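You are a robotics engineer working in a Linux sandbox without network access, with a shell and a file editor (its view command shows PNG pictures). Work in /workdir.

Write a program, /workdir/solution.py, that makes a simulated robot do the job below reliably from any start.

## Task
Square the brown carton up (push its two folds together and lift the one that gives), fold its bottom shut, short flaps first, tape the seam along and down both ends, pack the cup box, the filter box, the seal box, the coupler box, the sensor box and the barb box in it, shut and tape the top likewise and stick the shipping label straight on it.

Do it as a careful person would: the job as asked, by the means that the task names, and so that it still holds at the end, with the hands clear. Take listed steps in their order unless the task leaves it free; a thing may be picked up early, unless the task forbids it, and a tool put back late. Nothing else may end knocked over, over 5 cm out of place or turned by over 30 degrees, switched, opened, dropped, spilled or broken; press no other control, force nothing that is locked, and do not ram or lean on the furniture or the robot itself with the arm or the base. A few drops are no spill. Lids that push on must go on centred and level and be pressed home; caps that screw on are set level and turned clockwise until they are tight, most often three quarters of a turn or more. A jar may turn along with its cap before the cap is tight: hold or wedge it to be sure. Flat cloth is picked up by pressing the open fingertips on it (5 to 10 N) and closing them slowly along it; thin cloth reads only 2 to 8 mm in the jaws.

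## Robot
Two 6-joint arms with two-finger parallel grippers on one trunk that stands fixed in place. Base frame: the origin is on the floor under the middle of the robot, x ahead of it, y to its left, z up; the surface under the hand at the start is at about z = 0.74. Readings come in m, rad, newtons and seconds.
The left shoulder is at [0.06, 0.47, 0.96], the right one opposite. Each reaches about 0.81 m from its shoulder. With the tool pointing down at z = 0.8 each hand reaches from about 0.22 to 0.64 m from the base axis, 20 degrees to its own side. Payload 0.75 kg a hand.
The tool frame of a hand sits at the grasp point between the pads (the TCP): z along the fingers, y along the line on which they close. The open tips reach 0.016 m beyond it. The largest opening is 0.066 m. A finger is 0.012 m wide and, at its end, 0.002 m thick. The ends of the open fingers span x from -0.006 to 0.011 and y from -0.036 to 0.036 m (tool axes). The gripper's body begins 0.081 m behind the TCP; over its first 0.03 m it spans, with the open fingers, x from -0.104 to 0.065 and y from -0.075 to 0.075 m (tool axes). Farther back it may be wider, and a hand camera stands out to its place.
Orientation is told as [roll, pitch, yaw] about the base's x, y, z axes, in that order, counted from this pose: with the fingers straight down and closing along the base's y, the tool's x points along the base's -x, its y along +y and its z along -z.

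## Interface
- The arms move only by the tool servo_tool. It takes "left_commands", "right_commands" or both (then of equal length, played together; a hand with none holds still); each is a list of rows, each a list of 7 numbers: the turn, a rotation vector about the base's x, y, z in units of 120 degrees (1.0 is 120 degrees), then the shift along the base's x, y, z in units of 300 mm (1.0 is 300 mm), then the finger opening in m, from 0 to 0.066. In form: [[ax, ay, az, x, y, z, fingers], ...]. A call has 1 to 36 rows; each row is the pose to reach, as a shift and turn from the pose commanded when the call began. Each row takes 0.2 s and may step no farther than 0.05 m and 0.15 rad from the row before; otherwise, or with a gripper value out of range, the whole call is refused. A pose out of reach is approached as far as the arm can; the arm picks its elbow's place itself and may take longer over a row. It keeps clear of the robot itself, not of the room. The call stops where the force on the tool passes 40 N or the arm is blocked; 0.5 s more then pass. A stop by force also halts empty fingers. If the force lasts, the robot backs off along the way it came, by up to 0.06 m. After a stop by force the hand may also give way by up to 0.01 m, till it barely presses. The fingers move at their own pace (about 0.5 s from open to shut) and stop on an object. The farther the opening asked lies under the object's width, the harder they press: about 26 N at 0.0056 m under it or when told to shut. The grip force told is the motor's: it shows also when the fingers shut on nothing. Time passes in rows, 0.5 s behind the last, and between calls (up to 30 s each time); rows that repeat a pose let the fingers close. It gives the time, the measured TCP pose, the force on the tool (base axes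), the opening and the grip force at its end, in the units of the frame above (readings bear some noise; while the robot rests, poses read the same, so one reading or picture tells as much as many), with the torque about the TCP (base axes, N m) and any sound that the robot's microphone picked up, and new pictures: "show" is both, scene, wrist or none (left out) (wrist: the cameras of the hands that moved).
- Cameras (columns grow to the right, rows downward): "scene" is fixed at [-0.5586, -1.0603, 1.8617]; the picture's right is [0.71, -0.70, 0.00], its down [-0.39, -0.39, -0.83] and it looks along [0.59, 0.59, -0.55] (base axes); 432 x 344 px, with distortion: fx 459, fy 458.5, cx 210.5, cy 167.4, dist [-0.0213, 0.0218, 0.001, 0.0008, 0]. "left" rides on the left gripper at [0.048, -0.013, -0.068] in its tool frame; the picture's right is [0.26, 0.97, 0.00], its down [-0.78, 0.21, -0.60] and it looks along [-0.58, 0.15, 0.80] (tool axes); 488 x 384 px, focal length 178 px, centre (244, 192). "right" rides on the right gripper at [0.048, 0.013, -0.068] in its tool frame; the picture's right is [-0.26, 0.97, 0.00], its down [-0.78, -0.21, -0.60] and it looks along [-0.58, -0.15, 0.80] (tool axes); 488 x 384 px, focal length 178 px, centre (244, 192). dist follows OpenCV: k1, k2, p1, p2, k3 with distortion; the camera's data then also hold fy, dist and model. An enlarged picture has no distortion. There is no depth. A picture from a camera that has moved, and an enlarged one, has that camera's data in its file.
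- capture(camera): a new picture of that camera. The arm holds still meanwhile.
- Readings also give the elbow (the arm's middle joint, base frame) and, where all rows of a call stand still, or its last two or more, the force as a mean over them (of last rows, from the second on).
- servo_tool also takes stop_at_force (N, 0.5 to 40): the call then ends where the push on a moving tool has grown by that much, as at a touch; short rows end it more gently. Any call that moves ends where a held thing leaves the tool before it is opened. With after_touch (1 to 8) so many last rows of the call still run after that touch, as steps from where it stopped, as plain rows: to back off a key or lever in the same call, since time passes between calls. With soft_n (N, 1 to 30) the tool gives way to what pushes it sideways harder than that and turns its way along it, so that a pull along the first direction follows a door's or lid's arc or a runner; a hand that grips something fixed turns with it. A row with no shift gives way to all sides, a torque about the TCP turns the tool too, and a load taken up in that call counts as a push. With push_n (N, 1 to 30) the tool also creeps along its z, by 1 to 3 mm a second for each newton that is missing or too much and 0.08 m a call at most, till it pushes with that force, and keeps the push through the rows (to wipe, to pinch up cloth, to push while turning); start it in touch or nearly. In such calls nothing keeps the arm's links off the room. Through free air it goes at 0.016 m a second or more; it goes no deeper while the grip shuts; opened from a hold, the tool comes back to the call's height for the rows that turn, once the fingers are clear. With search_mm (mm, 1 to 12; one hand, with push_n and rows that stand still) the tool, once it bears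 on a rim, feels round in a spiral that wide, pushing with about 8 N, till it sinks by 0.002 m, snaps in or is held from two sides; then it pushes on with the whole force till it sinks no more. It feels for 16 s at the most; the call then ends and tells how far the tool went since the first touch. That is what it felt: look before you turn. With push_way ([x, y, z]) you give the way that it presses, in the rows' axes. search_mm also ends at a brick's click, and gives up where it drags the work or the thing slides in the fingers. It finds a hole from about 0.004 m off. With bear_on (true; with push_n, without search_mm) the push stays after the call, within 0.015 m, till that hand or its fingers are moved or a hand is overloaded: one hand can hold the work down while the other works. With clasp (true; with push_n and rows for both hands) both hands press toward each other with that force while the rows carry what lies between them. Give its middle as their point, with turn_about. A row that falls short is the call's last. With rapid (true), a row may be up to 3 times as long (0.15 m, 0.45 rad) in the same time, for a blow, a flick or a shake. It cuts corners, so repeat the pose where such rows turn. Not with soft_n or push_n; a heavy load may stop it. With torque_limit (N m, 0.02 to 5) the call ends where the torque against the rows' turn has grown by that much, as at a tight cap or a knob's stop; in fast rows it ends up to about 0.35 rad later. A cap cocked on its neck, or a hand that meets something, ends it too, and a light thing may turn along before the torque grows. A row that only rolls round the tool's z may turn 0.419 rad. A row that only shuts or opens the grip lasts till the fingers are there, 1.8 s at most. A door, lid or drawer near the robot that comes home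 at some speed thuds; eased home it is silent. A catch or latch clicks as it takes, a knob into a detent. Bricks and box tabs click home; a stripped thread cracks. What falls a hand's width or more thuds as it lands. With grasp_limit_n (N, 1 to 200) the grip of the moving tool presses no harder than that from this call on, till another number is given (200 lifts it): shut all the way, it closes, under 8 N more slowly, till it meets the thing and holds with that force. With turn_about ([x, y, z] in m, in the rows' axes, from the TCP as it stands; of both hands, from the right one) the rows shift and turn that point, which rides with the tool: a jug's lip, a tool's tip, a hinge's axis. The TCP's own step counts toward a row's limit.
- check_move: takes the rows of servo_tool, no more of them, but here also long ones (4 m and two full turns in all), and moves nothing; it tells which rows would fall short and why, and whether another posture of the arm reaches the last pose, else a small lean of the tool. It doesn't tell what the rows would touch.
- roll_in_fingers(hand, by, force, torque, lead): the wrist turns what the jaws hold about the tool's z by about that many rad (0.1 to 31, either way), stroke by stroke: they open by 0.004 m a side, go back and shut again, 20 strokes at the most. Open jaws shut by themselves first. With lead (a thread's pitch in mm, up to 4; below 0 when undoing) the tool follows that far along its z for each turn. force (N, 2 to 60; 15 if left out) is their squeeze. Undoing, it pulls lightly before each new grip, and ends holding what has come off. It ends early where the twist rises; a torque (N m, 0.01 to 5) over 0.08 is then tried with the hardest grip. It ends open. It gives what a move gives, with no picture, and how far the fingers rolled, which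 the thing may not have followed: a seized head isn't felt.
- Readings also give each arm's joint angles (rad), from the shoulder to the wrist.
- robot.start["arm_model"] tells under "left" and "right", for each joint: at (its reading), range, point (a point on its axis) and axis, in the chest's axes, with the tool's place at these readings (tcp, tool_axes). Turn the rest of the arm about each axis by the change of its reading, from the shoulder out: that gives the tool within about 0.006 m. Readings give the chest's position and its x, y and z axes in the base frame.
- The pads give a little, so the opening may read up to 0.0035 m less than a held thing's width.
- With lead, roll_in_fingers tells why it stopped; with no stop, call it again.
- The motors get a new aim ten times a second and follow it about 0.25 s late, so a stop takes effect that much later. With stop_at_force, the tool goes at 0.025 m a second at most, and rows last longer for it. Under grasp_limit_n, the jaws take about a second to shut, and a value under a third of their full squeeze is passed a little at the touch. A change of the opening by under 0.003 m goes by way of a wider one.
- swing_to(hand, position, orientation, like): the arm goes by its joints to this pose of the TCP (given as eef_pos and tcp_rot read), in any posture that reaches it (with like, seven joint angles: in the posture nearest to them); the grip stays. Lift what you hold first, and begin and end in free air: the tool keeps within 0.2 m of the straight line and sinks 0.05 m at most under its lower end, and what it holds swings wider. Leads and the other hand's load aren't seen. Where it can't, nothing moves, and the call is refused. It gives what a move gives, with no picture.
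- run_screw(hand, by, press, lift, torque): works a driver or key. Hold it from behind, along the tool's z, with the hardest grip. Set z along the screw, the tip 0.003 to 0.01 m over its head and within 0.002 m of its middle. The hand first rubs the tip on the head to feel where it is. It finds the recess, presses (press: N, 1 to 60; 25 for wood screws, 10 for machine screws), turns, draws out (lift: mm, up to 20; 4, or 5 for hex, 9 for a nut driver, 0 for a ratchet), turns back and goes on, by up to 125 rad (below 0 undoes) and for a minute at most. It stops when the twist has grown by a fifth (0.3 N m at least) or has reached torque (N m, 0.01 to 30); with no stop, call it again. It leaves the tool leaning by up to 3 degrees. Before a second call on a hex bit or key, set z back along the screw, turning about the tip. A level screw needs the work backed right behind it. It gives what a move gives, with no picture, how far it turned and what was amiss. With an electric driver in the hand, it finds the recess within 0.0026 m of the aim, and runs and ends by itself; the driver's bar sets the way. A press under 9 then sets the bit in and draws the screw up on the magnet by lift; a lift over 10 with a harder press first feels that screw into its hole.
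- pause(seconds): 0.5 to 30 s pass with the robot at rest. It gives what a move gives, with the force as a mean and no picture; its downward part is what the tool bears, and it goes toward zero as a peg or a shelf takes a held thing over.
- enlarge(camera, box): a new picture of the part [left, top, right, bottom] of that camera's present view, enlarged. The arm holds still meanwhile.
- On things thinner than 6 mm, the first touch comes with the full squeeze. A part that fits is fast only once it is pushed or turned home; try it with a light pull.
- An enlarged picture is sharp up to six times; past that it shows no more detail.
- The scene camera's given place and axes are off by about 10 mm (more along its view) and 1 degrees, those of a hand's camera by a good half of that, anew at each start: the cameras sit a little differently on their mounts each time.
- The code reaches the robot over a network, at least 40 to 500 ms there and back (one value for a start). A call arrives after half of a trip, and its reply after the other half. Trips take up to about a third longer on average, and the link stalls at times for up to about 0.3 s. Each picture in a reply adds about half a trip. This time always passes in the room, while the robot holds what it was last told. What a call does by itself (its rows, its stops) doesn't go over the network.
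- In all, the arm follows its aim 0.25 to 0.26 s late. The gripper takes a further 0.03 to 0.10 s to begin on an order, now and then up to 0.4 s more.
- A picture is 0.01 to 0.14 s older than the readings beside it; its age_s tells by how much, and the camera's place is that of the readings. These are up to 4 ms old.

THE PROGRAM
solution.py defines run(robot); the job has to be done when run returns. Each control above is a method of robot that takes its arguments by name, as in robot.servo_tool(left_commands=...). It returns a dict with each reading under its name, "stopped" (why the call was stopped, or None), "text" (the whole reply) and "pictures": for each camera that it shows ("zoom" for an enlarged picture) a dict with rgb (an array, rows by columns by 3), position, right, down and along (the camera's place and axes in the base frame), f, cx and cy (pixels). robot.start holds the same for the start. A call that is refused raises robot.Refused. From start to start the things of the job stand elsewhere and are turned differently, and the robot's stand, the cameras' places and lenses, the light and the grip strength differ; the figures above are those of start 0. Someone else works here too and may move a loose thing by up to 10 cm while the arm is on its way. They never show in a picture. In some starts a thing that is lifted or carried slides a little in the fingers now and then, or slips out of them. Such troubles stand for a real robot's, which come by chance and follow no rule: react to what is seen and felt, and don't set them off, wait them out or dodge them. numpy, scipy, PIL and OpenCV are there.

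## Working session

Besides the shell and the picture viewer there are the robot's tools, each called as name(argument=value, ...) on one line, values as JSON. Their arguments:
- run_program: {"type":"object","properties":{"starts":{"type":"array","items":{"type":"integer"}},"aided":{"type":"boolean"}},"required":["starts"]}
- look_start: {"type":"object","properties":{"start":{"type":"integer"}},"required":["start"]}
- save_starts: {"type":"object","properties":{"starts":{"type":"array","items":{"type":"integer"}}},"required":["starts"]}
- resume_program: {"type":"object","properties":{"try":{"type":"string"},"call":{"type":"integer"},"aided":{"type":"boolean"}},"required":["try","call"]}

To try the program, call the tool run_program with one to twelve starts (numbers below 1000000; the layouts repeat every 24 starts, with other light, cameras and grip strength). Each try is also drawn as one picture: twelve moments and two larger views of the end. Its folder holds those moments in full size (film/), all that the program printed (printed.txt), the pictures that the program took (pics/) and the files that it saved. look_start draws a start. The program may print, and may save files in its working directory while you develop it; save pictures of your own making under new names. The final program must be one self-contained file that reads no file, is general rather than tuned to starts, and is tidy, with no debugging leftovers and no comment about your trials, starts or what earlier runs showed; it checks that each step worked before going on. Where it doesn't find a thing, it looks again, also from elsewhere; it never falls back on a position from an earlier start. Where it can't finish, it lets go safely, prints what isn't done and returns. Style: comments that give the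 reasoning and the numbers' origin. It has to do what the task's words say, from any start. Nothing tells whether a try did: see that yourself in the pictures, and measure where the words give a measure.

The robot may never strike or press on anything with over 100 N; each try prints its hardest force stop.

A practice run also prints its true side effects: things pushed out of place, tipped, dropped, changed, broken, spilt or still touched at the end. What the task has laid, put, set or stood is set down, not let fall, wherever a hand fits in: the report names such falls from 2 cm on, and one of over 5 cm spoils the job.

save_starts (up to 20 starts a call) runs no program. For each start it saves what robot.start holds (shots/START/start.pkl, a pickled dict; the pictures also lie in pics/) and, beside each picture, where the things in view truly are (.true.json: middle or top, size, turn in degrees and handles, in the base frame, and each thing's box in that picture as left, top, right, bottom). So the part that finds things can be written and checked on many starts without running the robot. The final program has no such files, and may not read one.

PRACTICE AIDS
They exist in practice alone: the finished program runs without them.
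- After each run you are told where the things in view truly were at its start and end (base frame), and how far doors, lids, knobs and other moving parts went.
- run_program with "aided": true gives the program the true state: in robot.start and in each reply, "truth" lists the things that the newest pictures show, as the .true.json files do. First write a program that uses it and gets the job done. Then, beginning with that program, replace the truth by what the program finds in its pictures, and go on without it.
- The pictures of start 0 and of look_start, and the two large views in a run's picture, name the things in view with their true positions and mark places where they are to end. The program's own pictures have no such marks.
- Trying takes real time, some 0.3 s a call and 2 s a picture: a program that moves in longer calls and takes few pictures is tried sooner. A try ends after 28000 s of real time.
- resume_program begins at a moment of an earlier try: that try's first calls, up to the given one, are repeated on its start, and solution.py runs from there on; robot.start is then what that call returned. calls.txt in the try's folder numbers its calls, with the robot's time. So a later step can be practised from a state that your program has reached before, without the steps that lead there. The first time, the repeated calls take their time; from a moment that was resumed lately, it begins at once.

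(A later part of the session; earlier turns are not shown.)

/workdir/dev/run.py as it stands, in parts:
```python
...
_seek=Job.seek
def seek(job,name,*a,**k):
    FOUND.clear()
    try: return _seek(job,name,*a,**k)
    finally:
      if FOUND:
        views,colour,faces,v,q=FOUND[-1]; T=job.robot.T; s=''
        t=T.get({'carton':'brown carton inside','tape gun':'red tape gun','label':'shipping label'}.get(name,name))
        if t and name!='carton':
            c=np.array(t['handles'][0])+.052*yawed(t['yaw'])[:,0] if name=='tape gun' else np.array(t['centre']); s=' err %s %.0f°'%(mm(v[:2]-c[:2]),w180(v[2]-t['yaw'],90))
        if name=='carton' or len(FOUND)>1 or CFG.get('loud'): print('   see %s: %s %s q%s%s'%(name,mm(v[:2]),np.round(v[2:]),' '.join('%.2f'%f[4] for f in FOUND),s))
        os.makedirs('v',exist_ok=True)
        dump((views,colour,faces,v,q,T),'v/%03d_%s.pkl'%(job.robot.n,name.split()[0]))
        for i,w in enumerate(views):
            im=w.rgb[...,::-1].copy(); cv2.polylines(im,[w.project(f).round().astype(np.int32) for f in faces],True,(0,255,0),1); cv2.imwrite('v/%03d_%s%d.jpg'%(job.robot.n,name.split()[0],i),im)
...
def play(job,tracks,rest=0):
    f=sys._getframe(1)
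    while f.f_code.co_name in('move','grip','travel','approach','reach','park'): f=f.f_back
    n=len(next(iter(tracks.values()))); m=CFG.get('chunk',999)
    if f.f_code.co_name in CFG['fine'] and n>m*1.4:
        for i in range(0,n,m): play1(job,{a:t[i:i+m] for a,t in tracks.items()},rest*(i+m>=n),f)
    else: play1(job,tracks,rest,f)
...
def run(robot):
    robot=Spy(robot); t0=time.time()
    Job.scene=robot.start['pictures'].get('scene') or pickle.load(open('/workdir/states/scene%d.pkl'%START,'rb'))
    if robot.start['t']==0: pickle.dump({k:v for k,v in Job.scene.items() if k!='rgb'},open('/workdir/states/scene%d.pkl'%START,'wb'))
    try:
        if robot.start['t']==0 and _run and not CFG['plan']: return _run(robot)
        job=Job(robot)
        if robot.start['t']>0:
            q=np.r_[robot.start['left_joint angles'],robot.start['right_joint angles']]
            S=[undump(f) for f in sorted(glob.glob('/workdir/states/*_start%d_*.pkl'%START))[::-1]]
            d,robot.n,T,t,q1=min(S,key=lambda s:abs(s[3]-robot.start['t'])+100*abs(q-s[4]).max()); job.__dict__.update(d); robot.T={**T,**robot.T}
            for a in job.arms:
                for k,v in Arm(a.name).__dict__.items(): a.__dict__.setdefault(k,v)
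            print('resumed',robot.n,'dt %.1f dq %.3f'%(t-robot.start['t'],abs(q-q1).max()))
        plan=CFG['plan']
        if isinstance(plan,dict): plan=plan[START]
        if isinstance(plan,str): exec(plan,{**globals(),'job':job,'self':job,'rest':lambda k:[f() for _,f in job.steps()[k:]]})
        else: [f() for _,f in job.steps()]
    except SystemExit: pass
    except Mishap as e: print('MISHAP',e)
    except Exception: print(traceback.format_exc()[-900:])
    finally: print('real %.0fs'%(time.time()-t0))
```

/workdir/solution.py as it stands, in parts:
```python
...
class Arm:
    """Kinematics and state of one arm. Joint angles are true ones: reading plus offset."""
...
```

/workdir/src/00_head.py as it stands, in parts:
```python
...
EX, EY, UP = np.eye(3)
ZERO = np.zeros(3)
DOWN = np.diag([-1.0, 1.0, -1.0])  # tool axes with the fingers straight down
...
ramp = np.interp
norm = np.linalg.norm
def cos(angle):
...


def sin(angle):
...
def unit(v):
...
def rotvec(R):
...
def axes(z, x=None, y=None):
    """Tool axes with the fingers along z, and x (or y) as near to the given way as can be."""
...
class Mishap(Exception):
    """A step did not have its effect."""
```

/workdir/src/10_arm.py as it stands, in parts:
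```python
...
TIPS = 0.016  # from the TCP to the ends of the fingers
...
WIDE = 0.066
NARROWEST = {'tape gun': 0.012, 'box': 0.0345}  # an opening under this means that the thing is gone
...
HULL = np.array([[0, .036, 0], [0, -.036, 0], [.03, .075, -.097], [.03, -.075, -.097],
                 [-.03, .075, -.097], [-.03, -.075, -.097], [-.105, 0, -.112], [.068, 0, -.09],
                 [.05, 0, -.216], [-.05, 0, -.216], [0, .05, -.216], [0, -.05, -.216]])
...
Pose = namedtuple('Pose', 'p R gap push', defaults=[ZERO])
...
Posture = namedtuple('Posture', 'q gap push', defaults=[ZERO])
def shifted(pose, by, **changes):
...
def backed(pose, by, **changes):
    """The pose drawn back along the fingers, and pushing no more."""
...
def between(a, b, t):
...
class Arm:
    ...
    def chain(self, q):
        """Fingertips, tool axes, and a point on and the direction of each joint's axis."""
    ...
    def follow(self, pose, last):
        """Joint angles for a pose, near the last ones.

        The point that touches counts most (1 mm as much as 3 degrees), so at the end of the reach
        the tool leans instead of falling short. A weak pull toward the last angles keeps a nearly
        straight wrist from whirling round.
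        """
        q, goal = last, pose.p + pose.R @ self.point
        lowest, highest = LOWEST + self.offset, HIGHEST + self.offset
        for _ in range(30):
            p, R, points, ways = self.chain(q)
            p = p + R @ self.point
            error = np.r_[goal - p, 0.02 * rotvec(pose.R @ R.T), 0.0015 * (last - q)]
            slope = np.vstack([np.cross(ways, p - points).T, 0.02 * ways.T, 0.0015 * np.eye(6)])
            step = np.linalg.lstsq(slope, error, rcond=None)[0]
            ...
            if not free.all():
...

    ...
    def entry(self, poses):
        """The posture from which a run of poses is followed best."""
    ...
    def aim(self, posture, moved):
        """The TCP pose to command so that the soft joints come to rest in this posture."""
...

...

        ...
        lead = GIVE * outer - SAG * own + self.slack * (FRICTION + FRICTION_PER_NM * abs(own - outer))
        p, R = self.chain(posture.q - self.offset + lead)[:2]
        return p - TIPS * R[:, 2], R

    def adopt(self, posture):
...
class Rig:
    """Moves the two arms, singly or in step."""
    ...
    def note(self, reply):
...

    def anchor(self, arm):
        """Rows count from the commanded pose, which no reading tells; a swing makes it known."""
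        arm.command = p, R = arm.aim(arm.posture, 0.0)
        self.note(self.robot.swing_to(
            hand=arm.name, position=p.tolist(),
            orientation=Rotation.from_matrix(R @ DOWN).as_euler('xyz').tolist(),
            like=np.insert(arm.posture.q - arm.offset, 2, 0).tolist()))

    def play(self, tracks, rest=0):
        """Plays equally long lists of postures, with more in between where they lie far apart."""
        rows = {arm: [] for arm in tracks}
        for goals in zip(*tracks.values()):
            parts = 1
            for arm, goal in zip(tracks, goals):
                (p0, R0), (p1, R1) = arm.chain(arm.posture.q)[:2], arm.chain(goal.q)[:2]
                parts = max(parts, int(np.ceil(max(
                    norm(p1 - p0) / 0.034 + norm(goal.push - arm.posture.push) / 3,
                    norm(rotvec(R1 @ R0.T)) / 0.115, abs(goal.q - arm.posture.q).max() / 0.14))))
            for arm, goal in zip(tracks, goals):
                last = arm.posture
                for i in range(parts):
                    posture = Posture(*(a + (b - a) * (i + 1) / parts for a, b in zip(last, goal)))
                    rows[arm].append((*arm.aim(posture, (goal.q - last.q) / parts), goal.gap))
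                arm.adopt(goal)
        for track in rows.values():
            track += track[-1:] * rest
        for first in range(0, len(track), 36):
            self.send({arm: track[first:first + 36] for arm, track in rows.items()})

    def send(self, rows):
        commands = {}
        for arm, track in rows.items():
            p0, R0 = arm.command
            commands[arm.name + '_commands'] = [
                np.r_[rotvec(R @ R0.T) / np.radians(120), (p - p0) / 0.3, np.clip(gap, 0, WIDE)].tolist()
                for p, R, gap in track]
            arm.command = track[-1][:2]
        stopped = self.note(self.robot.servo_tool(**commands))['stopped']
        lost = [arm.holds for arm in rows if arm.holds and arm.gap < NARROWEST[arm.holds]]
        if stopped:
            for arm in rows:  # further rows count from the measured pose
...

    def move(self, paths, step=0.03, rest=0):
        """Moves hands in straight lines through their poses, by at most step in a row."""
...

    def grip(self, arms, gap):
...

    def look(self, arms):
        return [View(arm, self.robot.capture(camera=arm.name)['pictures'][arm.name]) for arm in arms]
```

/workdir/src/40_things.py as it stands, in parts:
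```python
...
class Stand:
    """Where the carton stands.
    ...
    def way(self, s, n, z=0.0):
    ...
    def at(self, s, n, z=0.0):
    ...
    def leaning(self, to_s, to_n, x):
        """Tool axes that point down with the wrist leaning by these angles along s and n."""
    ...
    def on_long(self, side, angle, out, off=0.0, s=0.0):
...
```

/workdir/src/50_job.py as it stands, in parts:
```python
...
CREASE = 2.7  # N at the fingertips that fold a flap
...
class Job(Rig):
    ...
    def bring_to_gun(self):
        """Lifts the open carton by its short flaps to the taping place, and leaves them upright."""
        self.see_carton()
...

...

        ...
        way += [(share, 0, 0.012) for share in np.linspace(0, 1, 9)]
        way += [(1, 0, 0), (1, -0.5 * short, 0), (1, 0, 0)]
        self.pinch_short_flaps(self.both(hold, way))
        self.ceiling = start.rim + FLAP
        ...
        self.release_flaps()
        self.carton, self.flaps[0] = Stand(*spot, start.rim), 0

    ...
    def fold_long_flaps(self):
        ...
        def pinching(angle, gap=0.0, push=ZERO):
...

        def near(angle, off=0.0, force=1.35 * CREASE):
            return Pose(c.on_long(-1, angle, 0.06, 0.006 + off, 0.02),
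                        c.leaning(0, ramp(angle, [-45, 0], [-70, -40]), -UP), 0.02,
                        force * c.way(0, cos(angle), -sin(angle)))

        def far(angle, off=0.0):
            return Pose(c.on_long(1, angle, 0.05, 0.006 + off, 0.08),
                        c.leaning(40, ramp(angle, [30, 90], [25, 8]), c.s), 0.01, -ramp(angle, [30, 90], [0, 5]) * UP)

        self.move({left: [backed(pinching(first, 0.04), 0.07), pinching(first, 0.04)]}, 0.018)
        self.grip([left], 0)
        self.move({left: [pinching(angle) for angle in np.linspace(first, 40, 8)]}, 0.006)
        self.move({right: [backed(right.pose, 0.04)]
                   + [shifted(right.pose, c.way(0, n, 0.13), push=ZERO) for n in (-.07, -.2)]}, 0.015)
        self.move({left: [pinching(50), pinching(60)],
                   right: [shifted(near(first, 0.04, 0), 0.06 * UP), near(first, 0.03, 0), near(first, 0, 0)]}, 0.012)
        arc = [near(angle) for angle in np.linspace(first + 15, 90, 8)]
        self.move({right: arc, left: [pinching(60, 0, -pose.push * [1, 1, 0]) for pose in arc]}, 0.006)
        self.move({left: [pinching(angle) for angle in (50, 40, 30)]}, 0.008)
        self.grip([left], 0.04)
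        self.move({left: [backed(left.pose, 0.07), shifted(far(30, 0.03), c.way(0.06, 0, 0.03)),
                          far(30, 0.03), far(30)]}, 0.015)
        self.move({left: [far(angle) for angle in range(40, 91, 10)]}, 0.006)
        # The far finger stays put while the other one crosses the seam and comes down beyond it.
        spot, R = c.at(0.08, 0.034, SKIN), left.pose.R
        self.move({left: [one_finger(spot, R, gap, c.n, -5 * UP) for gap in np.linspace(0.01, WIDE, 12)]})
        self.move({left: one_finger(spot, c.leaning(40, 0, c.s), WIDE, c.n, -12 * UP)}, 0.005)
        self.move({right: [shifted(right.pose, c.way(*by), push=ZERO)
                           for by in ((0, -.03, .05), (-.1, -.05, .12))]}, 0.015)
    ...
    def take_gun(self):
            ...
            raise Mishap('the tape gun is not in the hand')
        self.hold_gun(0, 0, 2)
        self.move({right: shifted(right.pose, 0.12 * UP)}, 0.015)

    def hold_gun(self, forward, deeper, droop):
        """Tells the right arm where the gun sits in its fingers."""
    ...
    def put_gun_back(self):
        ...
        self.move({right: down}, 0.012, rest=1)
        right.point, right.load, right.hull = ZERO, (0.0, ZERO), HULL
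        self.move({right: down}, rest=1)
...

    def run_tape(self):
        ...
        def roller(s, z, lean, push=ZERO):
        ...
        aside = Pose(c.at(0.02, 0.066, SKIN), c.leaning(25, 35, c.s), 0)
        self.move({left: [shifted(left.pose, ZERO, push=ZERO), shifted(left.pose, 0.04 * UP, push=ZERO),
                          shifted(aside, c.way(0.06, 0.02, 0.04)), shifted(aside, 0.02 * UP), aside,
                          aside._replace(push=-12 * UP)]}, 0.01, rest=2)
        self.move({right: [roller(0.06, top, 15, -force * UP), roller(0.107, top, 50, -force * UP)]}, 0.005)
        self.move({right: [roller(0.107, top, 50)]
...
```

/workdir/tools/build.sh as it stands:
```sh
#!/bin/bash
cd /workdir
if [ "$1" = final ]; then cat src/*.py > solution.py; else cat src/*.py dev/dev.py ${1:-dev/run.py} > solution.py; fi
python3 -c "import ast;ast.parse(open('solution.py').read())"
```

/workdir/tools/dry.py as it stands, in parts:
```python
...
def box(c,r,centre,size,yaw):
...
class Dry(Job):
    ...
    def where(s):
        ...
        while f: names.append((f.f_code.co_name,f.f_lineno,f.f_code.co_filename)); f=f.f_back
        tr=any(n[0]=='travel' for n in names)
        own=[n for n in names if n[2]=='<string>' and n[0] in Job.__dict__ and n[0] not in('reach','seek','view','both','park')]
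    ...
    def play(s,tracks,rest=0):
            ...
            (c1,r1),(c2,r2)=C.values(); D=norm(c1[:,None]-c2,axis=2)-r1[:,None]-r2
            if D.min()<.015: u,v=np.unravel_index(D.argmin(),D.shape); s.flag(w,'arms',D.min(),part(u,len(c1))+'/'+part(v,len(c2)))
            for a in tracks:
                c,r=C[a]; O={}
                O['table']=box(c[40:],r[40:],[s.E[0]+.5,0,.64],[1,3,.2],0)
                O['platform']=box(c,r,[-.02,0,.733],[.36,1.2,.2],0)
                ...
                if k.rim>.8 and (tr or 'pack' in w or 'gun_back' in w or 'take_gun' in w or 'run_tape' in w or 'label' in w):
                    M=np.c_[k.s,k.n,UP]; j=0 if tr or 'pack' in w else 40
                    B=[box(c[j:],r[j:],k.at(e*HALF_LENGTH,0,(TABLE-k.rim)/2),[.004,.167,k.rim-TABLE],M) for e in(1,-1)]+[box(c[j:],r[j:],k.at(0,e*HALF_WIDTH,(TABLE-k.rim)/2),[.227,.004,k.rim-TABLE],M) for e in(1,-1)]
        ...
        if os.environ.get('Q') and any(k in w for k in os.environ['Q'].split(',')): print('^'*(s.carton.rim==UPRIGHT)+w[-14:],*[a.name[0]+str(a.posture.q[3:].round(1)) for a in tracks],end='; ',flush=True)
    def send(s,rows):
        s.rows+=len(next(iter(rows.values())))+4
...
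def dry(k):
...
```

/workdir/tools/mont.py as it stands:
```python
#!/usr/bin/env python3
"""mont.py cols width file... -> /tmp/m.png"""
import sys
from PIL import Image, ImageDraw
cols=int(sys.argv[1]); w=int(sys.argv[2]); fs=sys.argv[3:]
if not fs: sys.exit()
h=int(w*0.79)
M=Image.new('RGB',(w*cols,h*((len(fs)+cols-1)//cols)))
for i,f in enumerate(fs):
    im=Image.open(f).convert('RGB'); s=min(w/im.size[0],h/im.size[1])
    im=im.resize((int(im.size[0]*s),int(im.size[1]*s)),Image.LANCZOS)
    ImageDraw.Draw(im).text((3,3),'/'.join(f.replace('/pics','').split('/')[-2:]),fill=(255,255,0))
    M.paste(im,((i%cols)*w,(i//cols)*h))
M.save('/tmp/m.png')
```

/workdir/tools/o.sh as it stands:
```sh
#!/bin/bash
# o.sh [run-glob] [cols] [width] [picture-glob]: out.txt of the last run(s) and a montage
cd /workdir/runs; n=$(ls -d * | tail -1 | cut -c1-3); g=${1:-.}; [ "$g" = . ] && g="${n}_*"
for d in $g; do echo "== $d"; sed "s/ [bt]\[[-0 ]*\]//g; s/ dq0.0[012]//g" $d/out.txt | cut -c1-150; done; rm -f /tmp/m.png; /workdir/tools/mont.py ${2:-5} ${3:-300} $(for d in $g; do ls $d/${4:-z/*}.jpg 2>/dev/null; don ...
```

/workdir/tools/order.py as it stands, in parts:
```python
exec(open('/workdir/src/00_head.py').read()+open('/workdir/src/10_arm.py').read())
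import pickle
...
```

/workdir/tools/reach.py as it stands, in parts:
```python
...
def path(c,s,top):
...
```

resume_program(try="053_start20", call=84, aided=true)

```text
start 20: the program ran to its end; ended at 168 s after 1 calls; force stops 0; side effects: none; picture: runs/054_start20/film.png
truly, at the start (base frame, m): brown carton middle [0.409, 0.059, 0.742], turned -74.0 degrees; cup box middle [0.599, 0.407, 0.765], turned 135.0 degrees; brown carton inside top [0.369, 0.047, 0.823], turned -74.0 degrees; filter box middle [0.535, 0.478, 0.765], turned 128.0 degrees; seal box middle [0.539, 0.354, 0.765], turned 130.0 degrees; coupler box middle [0.475, 0.425, 0.765], turned 137.0 degrees; sensor box middle [0.479, 0.3, 0.765], turned 136.0 degrees; barb box middle [0.416, 0.372, 0.765], turned 129.0 degrees; shipping label middle [0.409, -0.455, 0.815], turned -89.0 degrees; brown carton front bottom flap middle [0.324, 0.034, 0.742], turned to 0.0 degrees (shut 90.0, open 0.0); brown carton left bottom flap middle [0.319, 0.064, 0.748], turned to 0.0 degrees (shut 90.0, open 0.0); brown carton back bottom flap middle [0.369, -0.119, 0.751], turned to 0.0 degrees (shut 90.0, open 0.0); brown carton left wall middle [0.401, 0.088, 0.748], turned to 2.0 degrees (shut 90.0, open 0.0); brown carton back wall middle [0.454, -0.094, 0.751], turned to 178.0 degrees (shut 90.0, open 0.0); parts board middle [0.513, 0.395, 0.744], turned 132.0 degrees; brown carton left top flap middle [0.482, 0.112, 0.748], turned to 0.0 degrees (shut 90.0, open 0.0)
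truly, at the end (base frame, m): brown carton middle [0.366, 0.101, 0.742], turned -85.0 degrees; cup box middle [0.599, 0.407, 0.765], turned 135.0 degrees; brown carton inside top [0.324, 0.098, 0.823], turned -85.0 degrees; filter box middle [0.535, 0.478, 0.765], turned 128.0 degrees; seal box middle [0.539, 0.354, 0.765], turned 130.0 degrees; coupler box middle [0.475, 0.425, 0.765], turned 137.0 degrees; sensor box middle [0.479, 0.3, 0.765], turned 136.0 degrees; barb box middle [0.416, 0.372, 0.765], turned 129.0 degrees; shipping label middle [0.409, -0.455, 0.815], turned -89.0 degrees; brown carton back bottom flap middle [0.29, -0.059, 0.79], turned to 0.0 degrees (shut 90.0, open 0.0); brown carton right bottom flap middle [0.296, -0.092, 0.764], turned to -0.0 degrees (shut 90.0, open 0.0); brown carton left bottom flap middle [0.279, 0.128, 0.768], turned to 0.0 degrees (shut 90.0, open 0.0); brown carton back wall middle [0.378, -0.052, 0.79], turned to 164.1 degrees (shut 90.0, open 0.0); brown carton left wall middle [0.363, 0.135, 0.768], turned to 15.9 degrees (shut 90.0, open 0.0); brown carton right wall middle [0.381, -0.086, 0.764], turned to 15.9 degrees (shut 90.0, open 0.0); red tape gun middle [0.438, -0.277, 0.769], turned 9.0 degrees
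truly, parts that move: brown carton front bottom flap turns from 90 (shut) to 0 (open) degrees: 0 at the start, 0 to 0.3 on the way, 0.2 at the end; brown carton left bottom flap turns from 90 (shut) to 0 (open) degrees: 0 at the start, 0 to 0 on the way, 0 at the end; brown carton back bottom flap turns from 90 (shut) to 0 (open) degrees: 0 at the start, 0 to 0 on the way, 0 at the end; brown carton left wall turns from 90 (shut) to 0 (open) degrees: 2 at the start, 2 to 55.3 on the way, 15.9 at the end; brown carton back wall turns from 90 (shut) to 0 (open) degrees: 178 at the start, 124.7 to 178 on the way, 164.1 at the end; brown carton left top flap turns from 90 (shut) to 0 (open) degrees: 0 at the start, 0 to 0 on the way, 0 at the end; brown carton front top flap turns from 90 (shut) to 0 (open) degrees: 0 at the start, 0 to 0 on the way, 0 at the end; brown carton back top flap turns from 90 (shut) to 0 (open) degrees: 0 at the start, 0 to 0 on the way, 0 at the end
```

```bash
cd /workdir; sed -i 's#cut -c1-170 $d/out.txt#sed "s/ [bt]\\[[-0 ]*\\]//g; s/ dq0.0[012]//g" $d/out.txt | cut -c1-150#' tools/o.sh; tools/o.sh | head -42
```

```text
== 054_start20
resumed 84 dt -0.1 dq 0.001
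instance(plan,str): exec(plan,{**globals(),'job':job,'self':job,'rest':lambda k:[f() for _,f in job.steps()[k:]]})
                                                                                          ~^^
  File "solution.py", line 839, in square_up
    self.see_sleeve()
    ~~~~~~~~~~~~~~~^^
  File "solution.py", line 725, in see_sleeve
    *spot, self.shear = self.seek(
                        ~~~~~~~~~^
        'carton', self.arms, middle, 0.33 * VANTAGES, 'card', sleeve, [*self.carton.spot, self.shear],
        ^^^^^^^^^^^^^^^^^^^^^^^^^^^^^^^^^^^^^^^^^^^^^^^^^^^^^^^^^^^^^^^^^^^^^^^^^^^^^^^^^^^^^^^^^^^^^^
        [.03, .03, 10, 25], [.12, .15, 20, 75], 0.75)
        ^^^^^^^^^^^^^^^^^^^^^^^^^^^^^^^^^^^^^^^^^^^^^
  File "solution.py", line 1348, in seek
    views,colour,faces,v,q=FOUND[-1]; T=job.robot.T; s=''
                           ~~~~~^^^^
IndexError: list index out of range

real 3sls: cannot access '054_start20/z/*.jpg': No such file or directory
Traceback (most recent call last):
AttributeError: '_idat' object has no attribute 'fileno'

During handling of the above exception, another exception occurred:

Traceback (most recent call last):
  File "/workdir/tools/mont.py", line 13, in <module>
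    M.save('/tmp/m.png')
    ~~~~~~^^^^^^^^^^^^^^
ValueError: cannot write empty image
```

```bash
cd /workdir; python3 - <<'EOF'
s=open('/workdir/dev/run.py').read()
if 'setdefault(k,v)' not in s:
    s=s.replace("            print('resumed'","            for a in job.arms:\n                for k,v in Arm(a.name).__dict__.items(): a.__dict__.setdefault(k,v)\n            print('resumed'")
    s=s.replace("    try: return _seek(job,name,*a,**k)\n    finally:\n","    try: return _seek(job,name,*a,**k)\n    finally:\n      if FOUND:\n")
open('/workdir/dev/run.py','w').write(s)
s=open('/workdir/tools/mont.py').read()
if 'sys.exit' not in s: s=s.replace("h=int(w*0.79)","if not fs: sys.exit()\nh=int(w*0.79)")
open('/workdir/tools/mont.py','w').write(s)
EOF
sed -i 's#\.jpg; done)#.jpg 2>/dev/null; done)#' tools/o.sh; cat dev/cfg.py; tools/build.sh; grep -c holds solution.py
```

```text
plan='rest(1)'; fine=('open_sleeve','carry'); stop='bring_to_gun'
5
```

resume_program(try="053_start20", call=84, aided=true)

```text
start 20: the program ran to its end; ended at 241 s after 45 calls; force stops 0; side effects: none; picture: runs/055_start20/film.png
truly, at the start (base frame, m): brown carton middle [0.409, 0.059, 0.742], turned -74.0 degrees; cup box middle [0.599, 0.407, 0.765], turned 135.0 degrees; brown carton inside top [0.369, 0.047, 0.823], turned -74.0 degrees; filter box middle [0.535, 0.478, 0.765], turned 128.0 degrees; seal box middle [0.539, 0.354, 0.765], turned 130.0 degrees; coupler box middle [0.475, 0.425, 0.765], turned 137.0 degrees; sensor box middle [0.479, 0.3, 0.765], turned 136.0 degrees; barb box middle [0.416, 0.372, 0.765], turned 129.0 degrees; shipping label middle [0.409, -0.455, 0.815], turned -89.0 degrees; brown carton front bottom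 flap middle [0.324, 0.034, 0.742], turned to 0.0 degrees (shut 90.0, open 0.0); brown carton left bottom flap middle [0.319, 0.064, 0.748], turned to 0.0 degrees (shut 90.0, open 0.0); brown carton back bottom flap middle [0.369, -0.119, 0.751], turned to 0.0 degrees (shut 90.0, open 0.0); brown carton left wall middle [0.401, 0.088, 0.748], turned to 2.0 degrees (shut 90.0, open 0.0); brown carton back wall middle [0.454, -0.094, 0.751], turned to 178.0 degrees (shut 90.0, open 0.0); parts board middle [0.513, 0.395, 0.744], turned 132.0 degrees; brown carton left top flap middle [0.482, 0.112, 0.748], turned to 0.0 degrees (shut 90.0, open 0.0)
truly, at the end (base frame, m): brown carton middle [0.343, -0.064, 0.869], turned -33.0 degrees; cup box middle [0.599, 0.407, 0.765], turned 135.0 degrees; brown carton inside top [0.388, 0.004, 0.911], turned -33.0 degrees; filter box middle [0.535, 0.478, 0.765], turned 128.0 degrees; seal box middle [0.539, 0.354, 0.765], turned 130.0 degrees; coupler box middle [0.475, 0.425, 0.765], turned 137.0 degrees; sensor box middle [0.479, 0.3, 0.765], turned 136.0 degrees; barb box middle [0.416, 0.372, 0.765], turned 129.0 degrees; shipping label middle [0.409, -0.455, 0.815], turned -89.0 degrees; brown carton right bottom flap middle [0.482, -0.058, 0.954], turned to -0.1 degrees (shut 90.0, open 0.0); brown carton left bottom flap middle [0.296, 0.065, 0.954], turned to 0.0 degrees (shut 90.0, open 0.0); brown carton front bottom flap middle [0.343, -0.064, 0.958], turned to 0.2 degrees (shut 90.0, open 0.0); brown carton back bottom flap middle [0.435, 0.071, 0.958], turned to 0.0 degrees (shut 90.0, open 0.0); brown carton right wall middle [0.482, -0.058, 0.869], turned to 88.9 degrees (shut 90.0, open 0.0); brown carton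 left wall middle [0.296, 0.065, 0.869], turned to 88.9 degrees (shut 90.0, open 0.0); brown carton back wall middle [0.435, 0.071, 0.869], turned to 91.1 degrees (shut 90.0, open 0.0)
truly, parts that move: brown carton front bottom flap turns from 90 (shut) to 0 (open) degrees: 0 at the start, 0 to 0.2 on the way, 0.2 at the end; brown carton left bottom flap turns from 90 (shut) to 0 (open) degrees: 0 at the start, -2.2 to 0.2 on the way, 0 at the end; brown carton back bottom flap turns from 90 (shut) to 0 (open) degrees: 0 at the start, 0 to 0 on the way, 0 at the end; brown carton left wall turns from 90 (shut) to 0 (open) degrees: 2 at the start, 2 to 122.5 on the way, 88.9 at the end; brown carton back wall turns from 90 (shut) to 0 (open) degrees: 178 at the start, 45 to 178 on the way, 91.1 at the end; brown carton left top flap turns from 90 (shut) to 0 (open) degrees: 0 at the start, 0 to 0 on the way, -0 at the end; brown carton right wall turns from 90 (shut) to 0 (open) degrees: 15.9 at the start, 15.9 to 135 on the way, 88.9 at the end; brown carton right bottom flap turns from 90 (shut) to 0 (open) degrees: -0 at the start, -2.1 to -0 on the way, -0.1 at the end
```

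```bash
cd /workdir; tools/o.sh | head -42
```

```text
== 055_start20
resumed 84 dt -0.1 dq 0.001
   see carton: 364 98 [94. 16.] q0.91
    [89] open_sleeve:252 l 1 -1 1 g3 r 2 1 3 g40 carton 366 101 742 y-85 t0 sq16
    [91] open_sleeve:253 l 1 0 -0 g3 r 1 1 2 g40 carton 366 102 742 y-86 t0 sq16
    [93] open_sleeve:255 l 7 3 2 g3 r 5 -6 -2 g41 carton 380 -37 753 y-86 t6 sq122
    [95] open_sleeve:256 l 1 -0 -0 g3 r 1 -1 -1 g40 carton 375 -23 742 y-86 t0
    [97] open_sleeve:258 r 4 0 7 g39 carton 378 -15 742 y-86 t0
    [99] open_sleeve:261 r 0 0 0 g39 carton 376 -13 742 y-86 t0
[100] 196s open_sleeve carton 376 -13 742 y-86 t0
   see carton: 373 -16 [93. 81.] q0.93
   see carton: 373 -17 [94. 82.] q0.93
    [108] carry:283 l 1 0 2 g54 r 2 2 4 g54 carton 376 -13 742 y-86 t0 sq84
    [110] carry:284 l -1 -1 1 g54 r 1 1 1 g54 carton 376 -13 742 y-86 t0 sq84
    [112] carry:285 l 1 -1 -0 g55 r 3 -0 1 g54 carton 377 -12 742 y-86 t0 sq82
    [114] carry:288 l -2 -3 2 g54 r 2 -2 -0 g54 carton 307 3 879 y-88 t89 sq88
    [116] carry:289 l 1 -0 2 g54 r -2 1 0 g54 carton 307 4 869 y-88 t90 sq88
    [118] carry:290 l 0 -1 0 g54 r 0 1 0 g54 carton 307 4 869 y-88 t90 sq88
[119] 221s stand_up carton 307 4 869 y-88 t90 sq88
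   see carton: 389 -0 [91. -3. -1.] q0.90
[129] 241s bring_to_gun carton 343 -64 869 y-33 t90 sq89
real 65s
```

```bash
cd /workdir
python3 - <<'EOF'
s=open('/workdir/src/10_arm.py').read()
i=s.index("    def anchor(self"); j=s.index("    def move(self")
s=s[:i]+'''    def anchor(self, arm):
        """Rows count from the commanded pose, which no reading tells; a swing makes it known."""
        arm.command = arm.aim(arm.posture, 0.0)
        self.note(self.robot.swing_to(
            hand=arm.name, position=arm.command.p.tolist(),
            orientation=Rotation.from_matrix(arm.command.R @ DOWN).as_euler('xyz').tolist(),
            like=np.insert(arm.posture.q - arm.offset, 2, 0).tolist()))

    def play(self, tracks, rest=0):
        """Plays equally long lists of postures, with more in between where they lie far apart."""
        rows = []
        for goals in zip(*tracks.values()):
            parts = 1
            for arm, goal in zip(tracks, goals):
                (p0, R0), (p1, R1) = arm.chain(arm.posture.q)[:2], arm.chain(goal.q)[:2]
                parts = max(parts, int(np.ceil(max(
                    norm(p1 - p0) / 0.034 + norm(goal.push - arm.posture.push) / 3,
                    norm(rotvec(R1 @ R0.T)) / 0.115, abs(goal.q - arm.posture.q).max() / 0.14))))
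            for share in np.arange(1, parts + 1) / parts:
                rows.append([])
                for arm, goal in zip(tracks, goals):
                    q, _, push = (a + share * (b - a) for a, b in zip(arm.posture, goal))
                    rows[-1].append(arm.aim(Posture(q, goal.gap, push), (goal.q - arm.posture.q) / parts))
            for arm, goal in zip(tracks, goals):
                arm.adopt(goal)
        rows += rows[-1:] * rest
        while rows:
            rows = self.send(list(tracks), rows)

    def send(self, arms, rows):
        """Sends as many rows as one call takes, in steps that it allows. Returns those left."""
        sent, last = [], [arm.command for arm in arms]
        while rows and len(sent) < 36:
            parts = np.ceil(max(max(norm(b.p - a.p) / 0.048, norm(rotvec(b.R @ a.R.T)) / 0.145)
                                for a, b in zip(last, rows[0])))
            last = rows.pop(0) if parts <= 1 else [between(a, b, 1 / parts) for a, b in zip(last, rows[0])]
            sent.append(last)
        stopped = self.note(self.robot.servo_tool(**{arm.name + '_commands': [
            [*rotvec(pose.R @ arm.command.R.T) / np.radians(120), *(pose.p - arm.command.p) / 0.3,
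             np.clip(pose.gap, 0, WIDE)] for pose in track] for arm, track in zip(arms, zip(*sent))}))['stopped']
        for arm, pose in zip(arms, last):  # after a stop, rows count from the measured pose
            arm.command = backed(Pose(*arm.chain(arm.reading)[:2], pose.gap), TIPS) if stopped else pose
        lost = [arm.holds for arm in self.arms if arm.holds and arm.gap < NARROWEST[arm.holds]]
        # The robot also stops when something that the fingers merely touched slides off them.
        if stopped and 'left the tool' in stopped and not lost:
            return sent[int(re.search(r'row (\\d+)', stopped).group(1)) - 1:] + rows
        if stopped or lost:
            for arm in arms:
                arm.adopt(Posture(arm.reading + arm.offset, arm.command.gap))
            raise Mishap('the %s slipped out' % lost[0] if lost else stopped)
        return rows

'''+s[j:]
s=s.replace("""            [*rotvec(pose.R @ arm.command.R.T) / np.radians(120), *(pose.p - arm.command.p) / 0.3,
             np.clip(pose.gap, 0, WIDE)] for pose in track] for arm, track in zip(arms, zip(*sent))}))['stopped']""","""            np.r_[rotvec(pose.R @ arm.command.R.T) / np.radians(120), (pose.p - arm.command.p) / 0.3,
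                  np.clip(pose.gap, 0, WIDE)].tolist() for pose in track]
            for arm, track in zip(arms, zip(*sent))}))['stopped']""")
s=s.replace('''the tool leans instead of falling short. A weak pull toward the last angles keeps a nearly
        straight wrist from whirling round.''','''the tool leans instead of falling short. Weak pulls toward the last angles and toward an
        unrolled forearm keep a nearly straight wrist from whirling round.''')
s=s.replace("0.0015 * (last - q)]","0.0015 * (last - q), -0.0008 * q[3]]")
s=s.replace("0.02 * ways.T, 0.0015 * np.eye(6)])","0.02 * ways.T, 0.0015 * np.eye(6),\n                               0.0008 * np.eye(6)[3]])")
s=s.replace('''    def look(self, arms):''','''    def glide(self, arm, via, path):
        """Like approach, but with the fingertips led through given points in close quarters."""
        q, goal = arm.posture.q, arm.entry(path)
        corners = np.array([arm.pose.p, *via, path[0].p])
        lengths = np.r_[0, np.cumsum(norm(np.diff(corners, axis=0), axis=1))]
        parts = 1 + int(max(lengths[-1] / 0.018, abs(goal.q - q).max() / 0.13))
        track = []
        for share in np.arange(1, parts) / parts:
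            point = [ramp(share * lengths[-1], lengths, values) for values in corners.T]
            q = arm.posture.q + share * (goal.q - arm.posture.q)
            for _ in range(5):
                p, _, points, ways = arm.chain(q)
                q[:3] += np.linalg.lstsq(np.cross(ways, p - points)[:3].T, point - p, rcond=0.05)[0]
            track.append(Posture(q, goal.gap))
        self.play({arm: track + [goal]})
        arm.pose = path[0]

    def look(self, arms):''')
s=s.replace("""        p, R = self.chain(posture.q - self.offset + lead)[:2]
        return p - TIPS * R[:, 2], R
""","""        return backed(Pose(*self.chain(posture.q - self.offset + lead)[:2], posture.gap), TIPS)
""")
open('/workdir/src/10_arm.py','w').write(s)

s=open('/workdir/src/50_job.py').read()
s=s.replace("        way += [(1, 0, 0), (1, -0.5 * short, 0), (1, 0, 0)]\n","        way += [(1, 0, 0)]\n")
s=s.replace("self.carton, self.flaps[0] = Stand(*spot, start.rim), 0","self.carton, self.flaps[0] = Stand(*spot, start.rim), short / 2")
s=s.replace('''to the taping place, and leaves them upright."""''','''to the taping place."""''')
i=s.index("        def near(angle, off"); j=s.index("        # The far finger stays put")
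s=s[:i]+'''        def near(angle, off=0.0, force=1.35 * CREASE):
            # The fingers lie in the arm's own plane, so that the wrist can pass through straight.
            point, lean = c.on_long(-1, angle, 0.06, 0.006 + off, 0.02), ramp(angle, [-45, 0], [70, 40])
            R = axes(sin(lean) * unit((point - right.shoulder) * [1, 1, 0]) - cos(lean) * UP, -UP)
            return Pose(point, R, 0.02, force * c.way(0, cos(angle), -sin(angle)))

        def far(angle, off=0.0):
            return Pose(c.on_long(1, angle, 0.05, 0.006 + off, 0.08),
                        c.leaning(40, ramp(angle, [30, 90], [25, 8]), c.s), 0.01, -ramp(angle, [30, 90], [0, 5]) * UP)

        bend = [pinching(angle) for angle in np.linspace(first, 40, 8)]
        self.glide(left, [], [backed(bend[0], 0.07, gap=0.04)] + bend + [pinching(60)])
        self.move({left: pinching(first, 0.04)}, 0.018)
        self.grip([left], 0)
        self.move({left: bend}, 0.006)
        arc = [near(angle) for angle in np.linspace(first + 15, 90, 8)]
        self.move({right: backed(right.pose, 0.04)}, 0.015)
        self.glide(right, [c.at(0.02, -0.05, 0.125), near(first, 0.04).p + 0.06 * UP], [near(first, 0.03, 0)] + arc)
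        self.move({left: [pinching(50), pinching(60)], right: near(first, 0, 0)}, 0.01)
        self.move({right: arc, left: [pinching(60, 0, -pose.push * [1, 1, 0]) for pose in arc]}, 0.006)
        self.move({left: [pinching(angle) for angle in (50, 40, 30)]}, 0.008)
        self.grip([left], 0.04)
        self.move({left: backed(left.pose, 0.07)}, 0.015)
        arc = [far(angle) for angle in range(30, 91, 10)]
        self.glide(left, [], [shifted(far(30, 0.03), c.way(0.06, 0, 0.03))] + arc)
        self.move({left: far(30, 0.03)}, 0.015)
        self.move({left: arc}, 0.006)
'''+s[j:]
i=s.index("        self.move({left: [shifted(left.pose, ZERO, push=ZERO), shifted(left.pose, 0.04 * UP"); j=s.index("        self.move({right: [roller(0.06, top, 15")
s=s[:i]+'''        self.move({left: [shifted(left.pose, up * UP, push=ZERO) for up in (0, 0.04)]}, 0.01)
        self.glide(left, [aside.p + c.way(0.06, 0.02, 0.04)], [shifted(aside, 0.02 * UP), aside])
        self.move({left: [aside, aside._replace(push=-12 * UP)]}, 0.01, rest=2)
'''+s[j:]
s=s.replace("""        self.hold_gun(0, 0, 2)
""","""        right.holds = 'tape gun'
        self.hold_gun(0, 0, 2)
""")
s=s.replace("right.point, right.load, right.hull = ZERO, (0.0, ZERO), HULL","right.holds, right.point, right.load, right.hull = None, ZERO, (0.0, ZERO), HULL")
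open('/workdir/src/50_job.py','w').write(s)

s=open('/workdir/tools/dry.py').read()
i=s.index("    def send(s,rows):"); j=s.index("OFF=sum")
s=s[:i]+'''    def send(s,arms,rows):
        s.rows+=len(rows)+4
        for arm in arms:
            arm.reading=arm.posture.q; w=s.where()[0]
            arm.gap=max(arm.posture.gap,.021 if 'take_gun' in w else .04 if 'pack' in w else 0)
        s.heard='rip snap'
'''+s[j:]
s=s.replace("O['table']=box(c[40:],r[40:],","O['table']=box(c,np.r_[-np.ones(40),r[40:110],r[110:-9]-.012,r[-9:]],")
s=s.replace("j=0 if tr or 'pack' in w else 40","j=0; r=r if tr or 'pack' in w else np.r_[-np.ones(40),r[40:]]")
s=s.replace("tr=any(n[0]=='travel' for n in names)","tr=any(n[0]=='travel' for n in names); s.gl=any(n[0]=='glide' for n in names)")
s=s.replace("if D.min()<.015:","if D.min()<.012:")
open('/workdir/tools/dry.py','w').write(s)
s=open('/workdir/dev/run.py').read()
s=s.replace("in('move','grip','travel','approach','reach','park')","in('move','grip','travel','approach','reach','park','glide')")
s=s.replace("a.__dict__.setdefault(k,v)\n","a.__dict__.setdefault(k,v)\n                if len(a.command)==2: a.command=Pose(*a.command,a.posture.gap)\n")
open('/workdir/dev/run.py','w').write(s)
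EOF
python3 tools/dry.py fold tape gun; echo "plan='rest(4)'; fine=('fold_short_flaps','fold_long_flaps','run_tape'); stop='spread_flaps'" > dev/cfg.py; tools/build.sh
```

```text
square_up.crack_open:215  r gun 5 fing @8 x1
square_up.crack_open:217  r gun 5 fing @8 x1
square_up.crack_open:219  r gun -0 fing @8 x1
turn_over.carry:284  r gun 6 mount @8 x1
turn_over.carry:285  r gun 6 mount @8 x1
stand_up.carry:289  r gun 3 rail @20 x3
stand_up.carry:290  r gun 6 rail @20 x3
^run_tape:504  r poster 1 gun @11 x1
^run_tape:506  r poster 5 gun @11 x1
12 layouts, time 838.0
```

resume_program(try="055_start20", call=129, aided=true)

```text
start 20: the program ran to its end; ended at 561 s after 146 calls; force stops 0; side effects: none; picture: runs/056_start20/film.png
truly, at the start (base frame, m): brown carton middle [0.409, 0.059, 0.742], turned -74.0 degrees; cup box middle [0.599, 0.407, 0.765], turned 135.0 degrees; brown carton inside top [0.369, 0.047, 0.823], turned -74.0 degrees; filter box middle [0.535, 0.478, 0.765], turned 128.0 degrees; seal box middle [0.539, 0.354, 0.765], turned 130.0 degrees; coupler box middle [0.475, 0.425, 0.765], turned 137.0 degrees; sensor box middle [0.479, 0.3, 0.765], turned 136.0 degrees; barb box middle [0.416, 0.372, 0.765], turned 129.0 degrees; shipping label middle [0.409, -0.455, 0.815], turned -89.0 degrees; brown carton front bottom flap middle [0.324, 0.034, 0.742], turned to 0.0 degrees (shut 90.0, open 0.0); brown carton left bottom flap middle [0.319, 0.064, 0.748], turned to 0.0 degrees (shut 90.0, open 0.0); brown carton back bottom flap middle [0.369, -0.119, 0.751], turned to 0.0 degrees (shut 90.0, open 0.0); brown carton left wall middle [0.401, 0.088, 0.748], turned to 2.0 degrees (shut 90.0, open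 0.0); brown carton back wall middle [0.454, -0.094, 0.751], turned to 178.0 degrees (shut 90.0, open 0.0); parts board middle [0.513, 0.395, 0.744], turned 132.0 degrees; brown carton left top flap middle [0.482, 0.112, 0.748], turned to 0.0 degrees (shut 90.0, open 0.0)
truly, at the end (base frame, m): brown carton middle [0.454, 0.034, 0.79], turned -92.0 degrees; cup box middle [0.599, 0.407, 0.765], turned 135.0 degrees; brown carton inside top [0.372, 0.036, 0.748], turned -92.0 degrees; filter box middle [0.535, 0.478, 0.765], turned 128.0 degrees; seal box middle [0.539, 0.354, 0.765], turned 130.0 degrees; coupler box middle [0.475, 0.425, 0.765], turned 137.0 degrees; sensor box middle [0.479, 0.3, 0.765], turned 136.0 degrees; barb box middle [0.416, 0.372, 0.765], turned 129.0 degrees; shipping label middle [0.409, -0.455, 0.815], turned -89.0 degrees; brown carton left top flap middle [0.375, 0.168, 0.868], turned to -33.0 degrees (shut 90.0, open 0.0); brown carton back top flap middle [0.263, 0.035, 0.868], turned to -42.2 degrees (shut 90.0, open 0.0); brown carton left wall middle [0.375, 0.146, 0.79], turned to 88.5 degrees (shut 90.0, open 0.0); label feeder middle [0.435, -0.455, 0.777], turned -89.0 degrees; brown carton back wall middle [0.29, 0.035, 0.79], turned to 91.5 degrees (shut 90.0, open 0.0); brown carton front top flap middle [0.483, 0.033, 0.867], turned to -44.7 degrees (shut 90.0, open 0.0); brown carton left bottom flap middle [0.375, 0.105, 0.745], turned to 89.7 degrees (shut 90.0, open 0.0)
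truly, parts that move: brown carton front bottom flap turns from 90 (shut) to 0 (open) degrees: 0 at the start, -0.1 to 90.3 on the way, 90 at the end; brown carton left bottom flap turns from 90 (shut) to 0 (open) degrees: 0 at the start, -2.2 to 93.5 on the way, 89.7 at the end; brown carton back bottom flap turns from 90 (shut) to 0 (open) degrees: 0 at the start, -2.9 to 90.3 on the way, 90 at the end; brown carton left wall turns from 90 (shut) to 0 (open) degrees: 2 at the start, 2 to 122.5 on the way, 88.5 at the end; brown carton back wall turns from 90 (shut) to 0 (open) degrees: 178 at the start, 45 to 178 on the way, 91.5 at the end; brown carton left top flap turns from 90 (shut) to 0 (open) degrees: 0 at the start, -67.5 to 0 on the way, -33 at the end; brown carton right wall turns from 90 (shut) to 0 (open) degrees: 15.9 at the start, 15.9 to 135 on the way, 88.5 at the end; brown carton right bottom flap turns from 90 (shut) to 0 (open) degrees: -0 at the start, -2.1 to 96 on the way, 89.7 at the end
```

```bash
cd /workdir; tools/o.sh . 6 260 | sed 's/ carton//; s/ t90//; s/ sq[89].//; s/_flaps//' | head -70
```

```text
== 056_start20
resumed 129 dt -0.1 dq 0.002
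   see: 389 -2 [145.  -1.  -3.] q0.92
    [134] fold_short:388 l -0 -1 1 g50 r 3 1 3 g60 343 -64 869 y-33
    [136] fold_short:389 l 1 -1 0 g50 r 2 0 0 g60 343 -64 869 y-33
    [138] fold_short:390 l -3 -3 2 g50 r 7 -3 4 g60 341 -66 869 y-33 b[90 86 0 0]
    [140] fold_short:392 r -1 1 1 g59 341 -65 869 y-33 b[90 94 0 0]
    [142] fold_short:394 l 0 -1 1 g50 r -1 1 -0 g59 341 -65 869 y-33 b[92 95 0 0]
[143] 261s fold_short 341 -65 869 y-33 b[92 95 0 0]
    [145] fold_long:422 l 1 -1 2 g40 341 -65 869 y-33 b[92 95 0 0]
    [147] fold_long:423 l -0 0 -1 g40 341 -65 869 y-33 b[92 95 0 0]
    [149] fold_long:424 l -0 -1 -1 g3 341 -64 869 y-34 b[93 96 0 -3]
    [151] fold_long:425 l 1 0 1 g3 341 -64 869 y-34 b[94 96 0 37]
    [153] fold_long:427 r -0 1 -4 g60 340 -65 869 y-34 b[84 88 -0 37]
    [155] fold_long:428 r 1 1 2 g20 340 -66 869 y-34 b[84 88 -0 37]
    [157] fold_long:429 l 1 -1 3 g2 r 0 1 2 g20 340 -65 869 y-34 t89 b[86 89 -0 57]
    [159] fold_long:430 r 3 -1 2 g20 l 1 0 1 g2 349 -64 869 y-32 b[90 90 90 59]
    [161] fold_long:431 l 1 -0 -1 g2 349 -64 869 y-32 b[90 90 90 30]
    [163] fold_long:432 l 1 0 0 g40 349 -64 869 y-32 b[90 90 90 30]
    [165] fold_long:433 l 1 -1 0 g40 349 -64 869 y-32 b[90 90 90 30]
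    [167] fold_long:435 l 0 -1 0 g9 349 -64 869 y-32 b[90 90 90 30]
    [169] fold_long:436 l -1 -0 0 g9 349 -64 869 y-32 b[90 90 90 30]
    [171] fold_long:437 l 7 4 2 g10 349 -64 869 y-32 b[90 90 90 90]
    [173] fold_long:440 l 9 5 5 g66 349 -64 869 y-32 b[90 90 90 90]
    [175] fold_long:441 l 8 5 6 g66 349 -64 869 y-32 b[90 90 90 90]
    [177] fold_long:442 r 0 2 1 g20 346 -67 869 y-32 b[90 90 90 90]
[178] 307s fold_long 346 -67 869 y-32 b[90 90 90 90]
   see: 391 -1 [146.] q0.93
[188] 334s take_gun 345 -69 869 y-32 b[90 - 90 90]
    [191] run_tape:502 r 1 2 5 g22 345 -69 869 y-32 b[90 - 90 90]
    [193] run_tape:504 r 0 -1 3 g22 345 -69 869 y-32 b[90 - 90 90]
    [195] run_tape:506 r -6 5 1 dq0.03 g22 345 -70 869 y-32 b[90 - 90 90]
  [196] ['heard: rip, rip']
    [197] run_tape:508 r -9 7 -1 g23 345 -70 869 y-32 b[90 - 90 90]
  [198] ['heard: rip']
    [199] run_tape:509 r 2 -2 -4 g22 345 -70 869 y-31 b[90 - 90 90]
  [200] ['heard: rip, rip, rip']
    [201] run_tape:512 r 4 -2 -1 g22 345 -70 869 y-31 b[90 - 90 90]
    [203] run_tape:517 l -1 -2 0 g66 346 -69 869 y-31 b[90 90 90 90]
    [205] run_tape:518 l 1 0 1 g0 346 -69 869 y-31 b[90 90 90 90]
    [207] run_tape:519 l 2 0 3 g0 346 -69 869 y-31 b[90 90 90 90]
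  [208] ['heard: rip, rip, rip, rip']
  [209] ['heard: rip, rip']
    [210] run_tape:520 r 2 -1 -3 g22 346 -69 869 y-31 b[90 90 90 90]
    [212] run_tape:521 r 13 -6 4 g23 346 -69 869 y-31 b[90 90 90 90]
  [213] ['heard: rip']
    [214] run_tape:525 r 10 -5 6 dq0.03 g24 346 -69 869 y-31 b[90 90 90 90]
    [216] run_tape:528 r 5 1 7 g24 346 -69 869 y-31 b[90 90 90 90]
  [217] ['heard: snap']
    [218] run_tape:530 r 0 1 1 dq0.03 g24 346 -69 869 y-31 b[90 90 90 90]
    [220] run_tape:532 r 3 -1 2 g22 346 -69 869 y-31 b[90 90 90 90]
    [222] run_tape:533 l -0 -1 -0 g0 347 -66 869 y-31 b[90 90 90 90]
[223] 416s run_tape 347 -66 869 y-31 b[90 90 90 90]
[230] 434s put_gun_back 347 -66 869 y-31 b[90 90 90 90]
   see: 391 -1 [148.] q0.90
[242] 469s turn_back 284 38 869 y-88 b[90 90 90 90]
   see: 368 35 [91.] q0.92
[254] 508s turn_over 454 41 790 y-90 b[90 90 - -] t[-0 -0 - 1]
   see: 373 34 [89. -7. -1.] q0.93
   see: 373 30 [ 88. -32. -45.] q0.87
[275] 561s spread 454 34 790 y-92 b[90 - - -] t[-33 - -45 -42]
real 469s
```

```bash
cd /workdir
tools/mont.py 3 488 runs/056_start20/v/23*_carton?.jpg runs/056_start20/z/230*.jpg runs/056_start20/v/24*_carton?.jpg runs/056_start20/z/275*.jpg
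```

```text
(no output)
```

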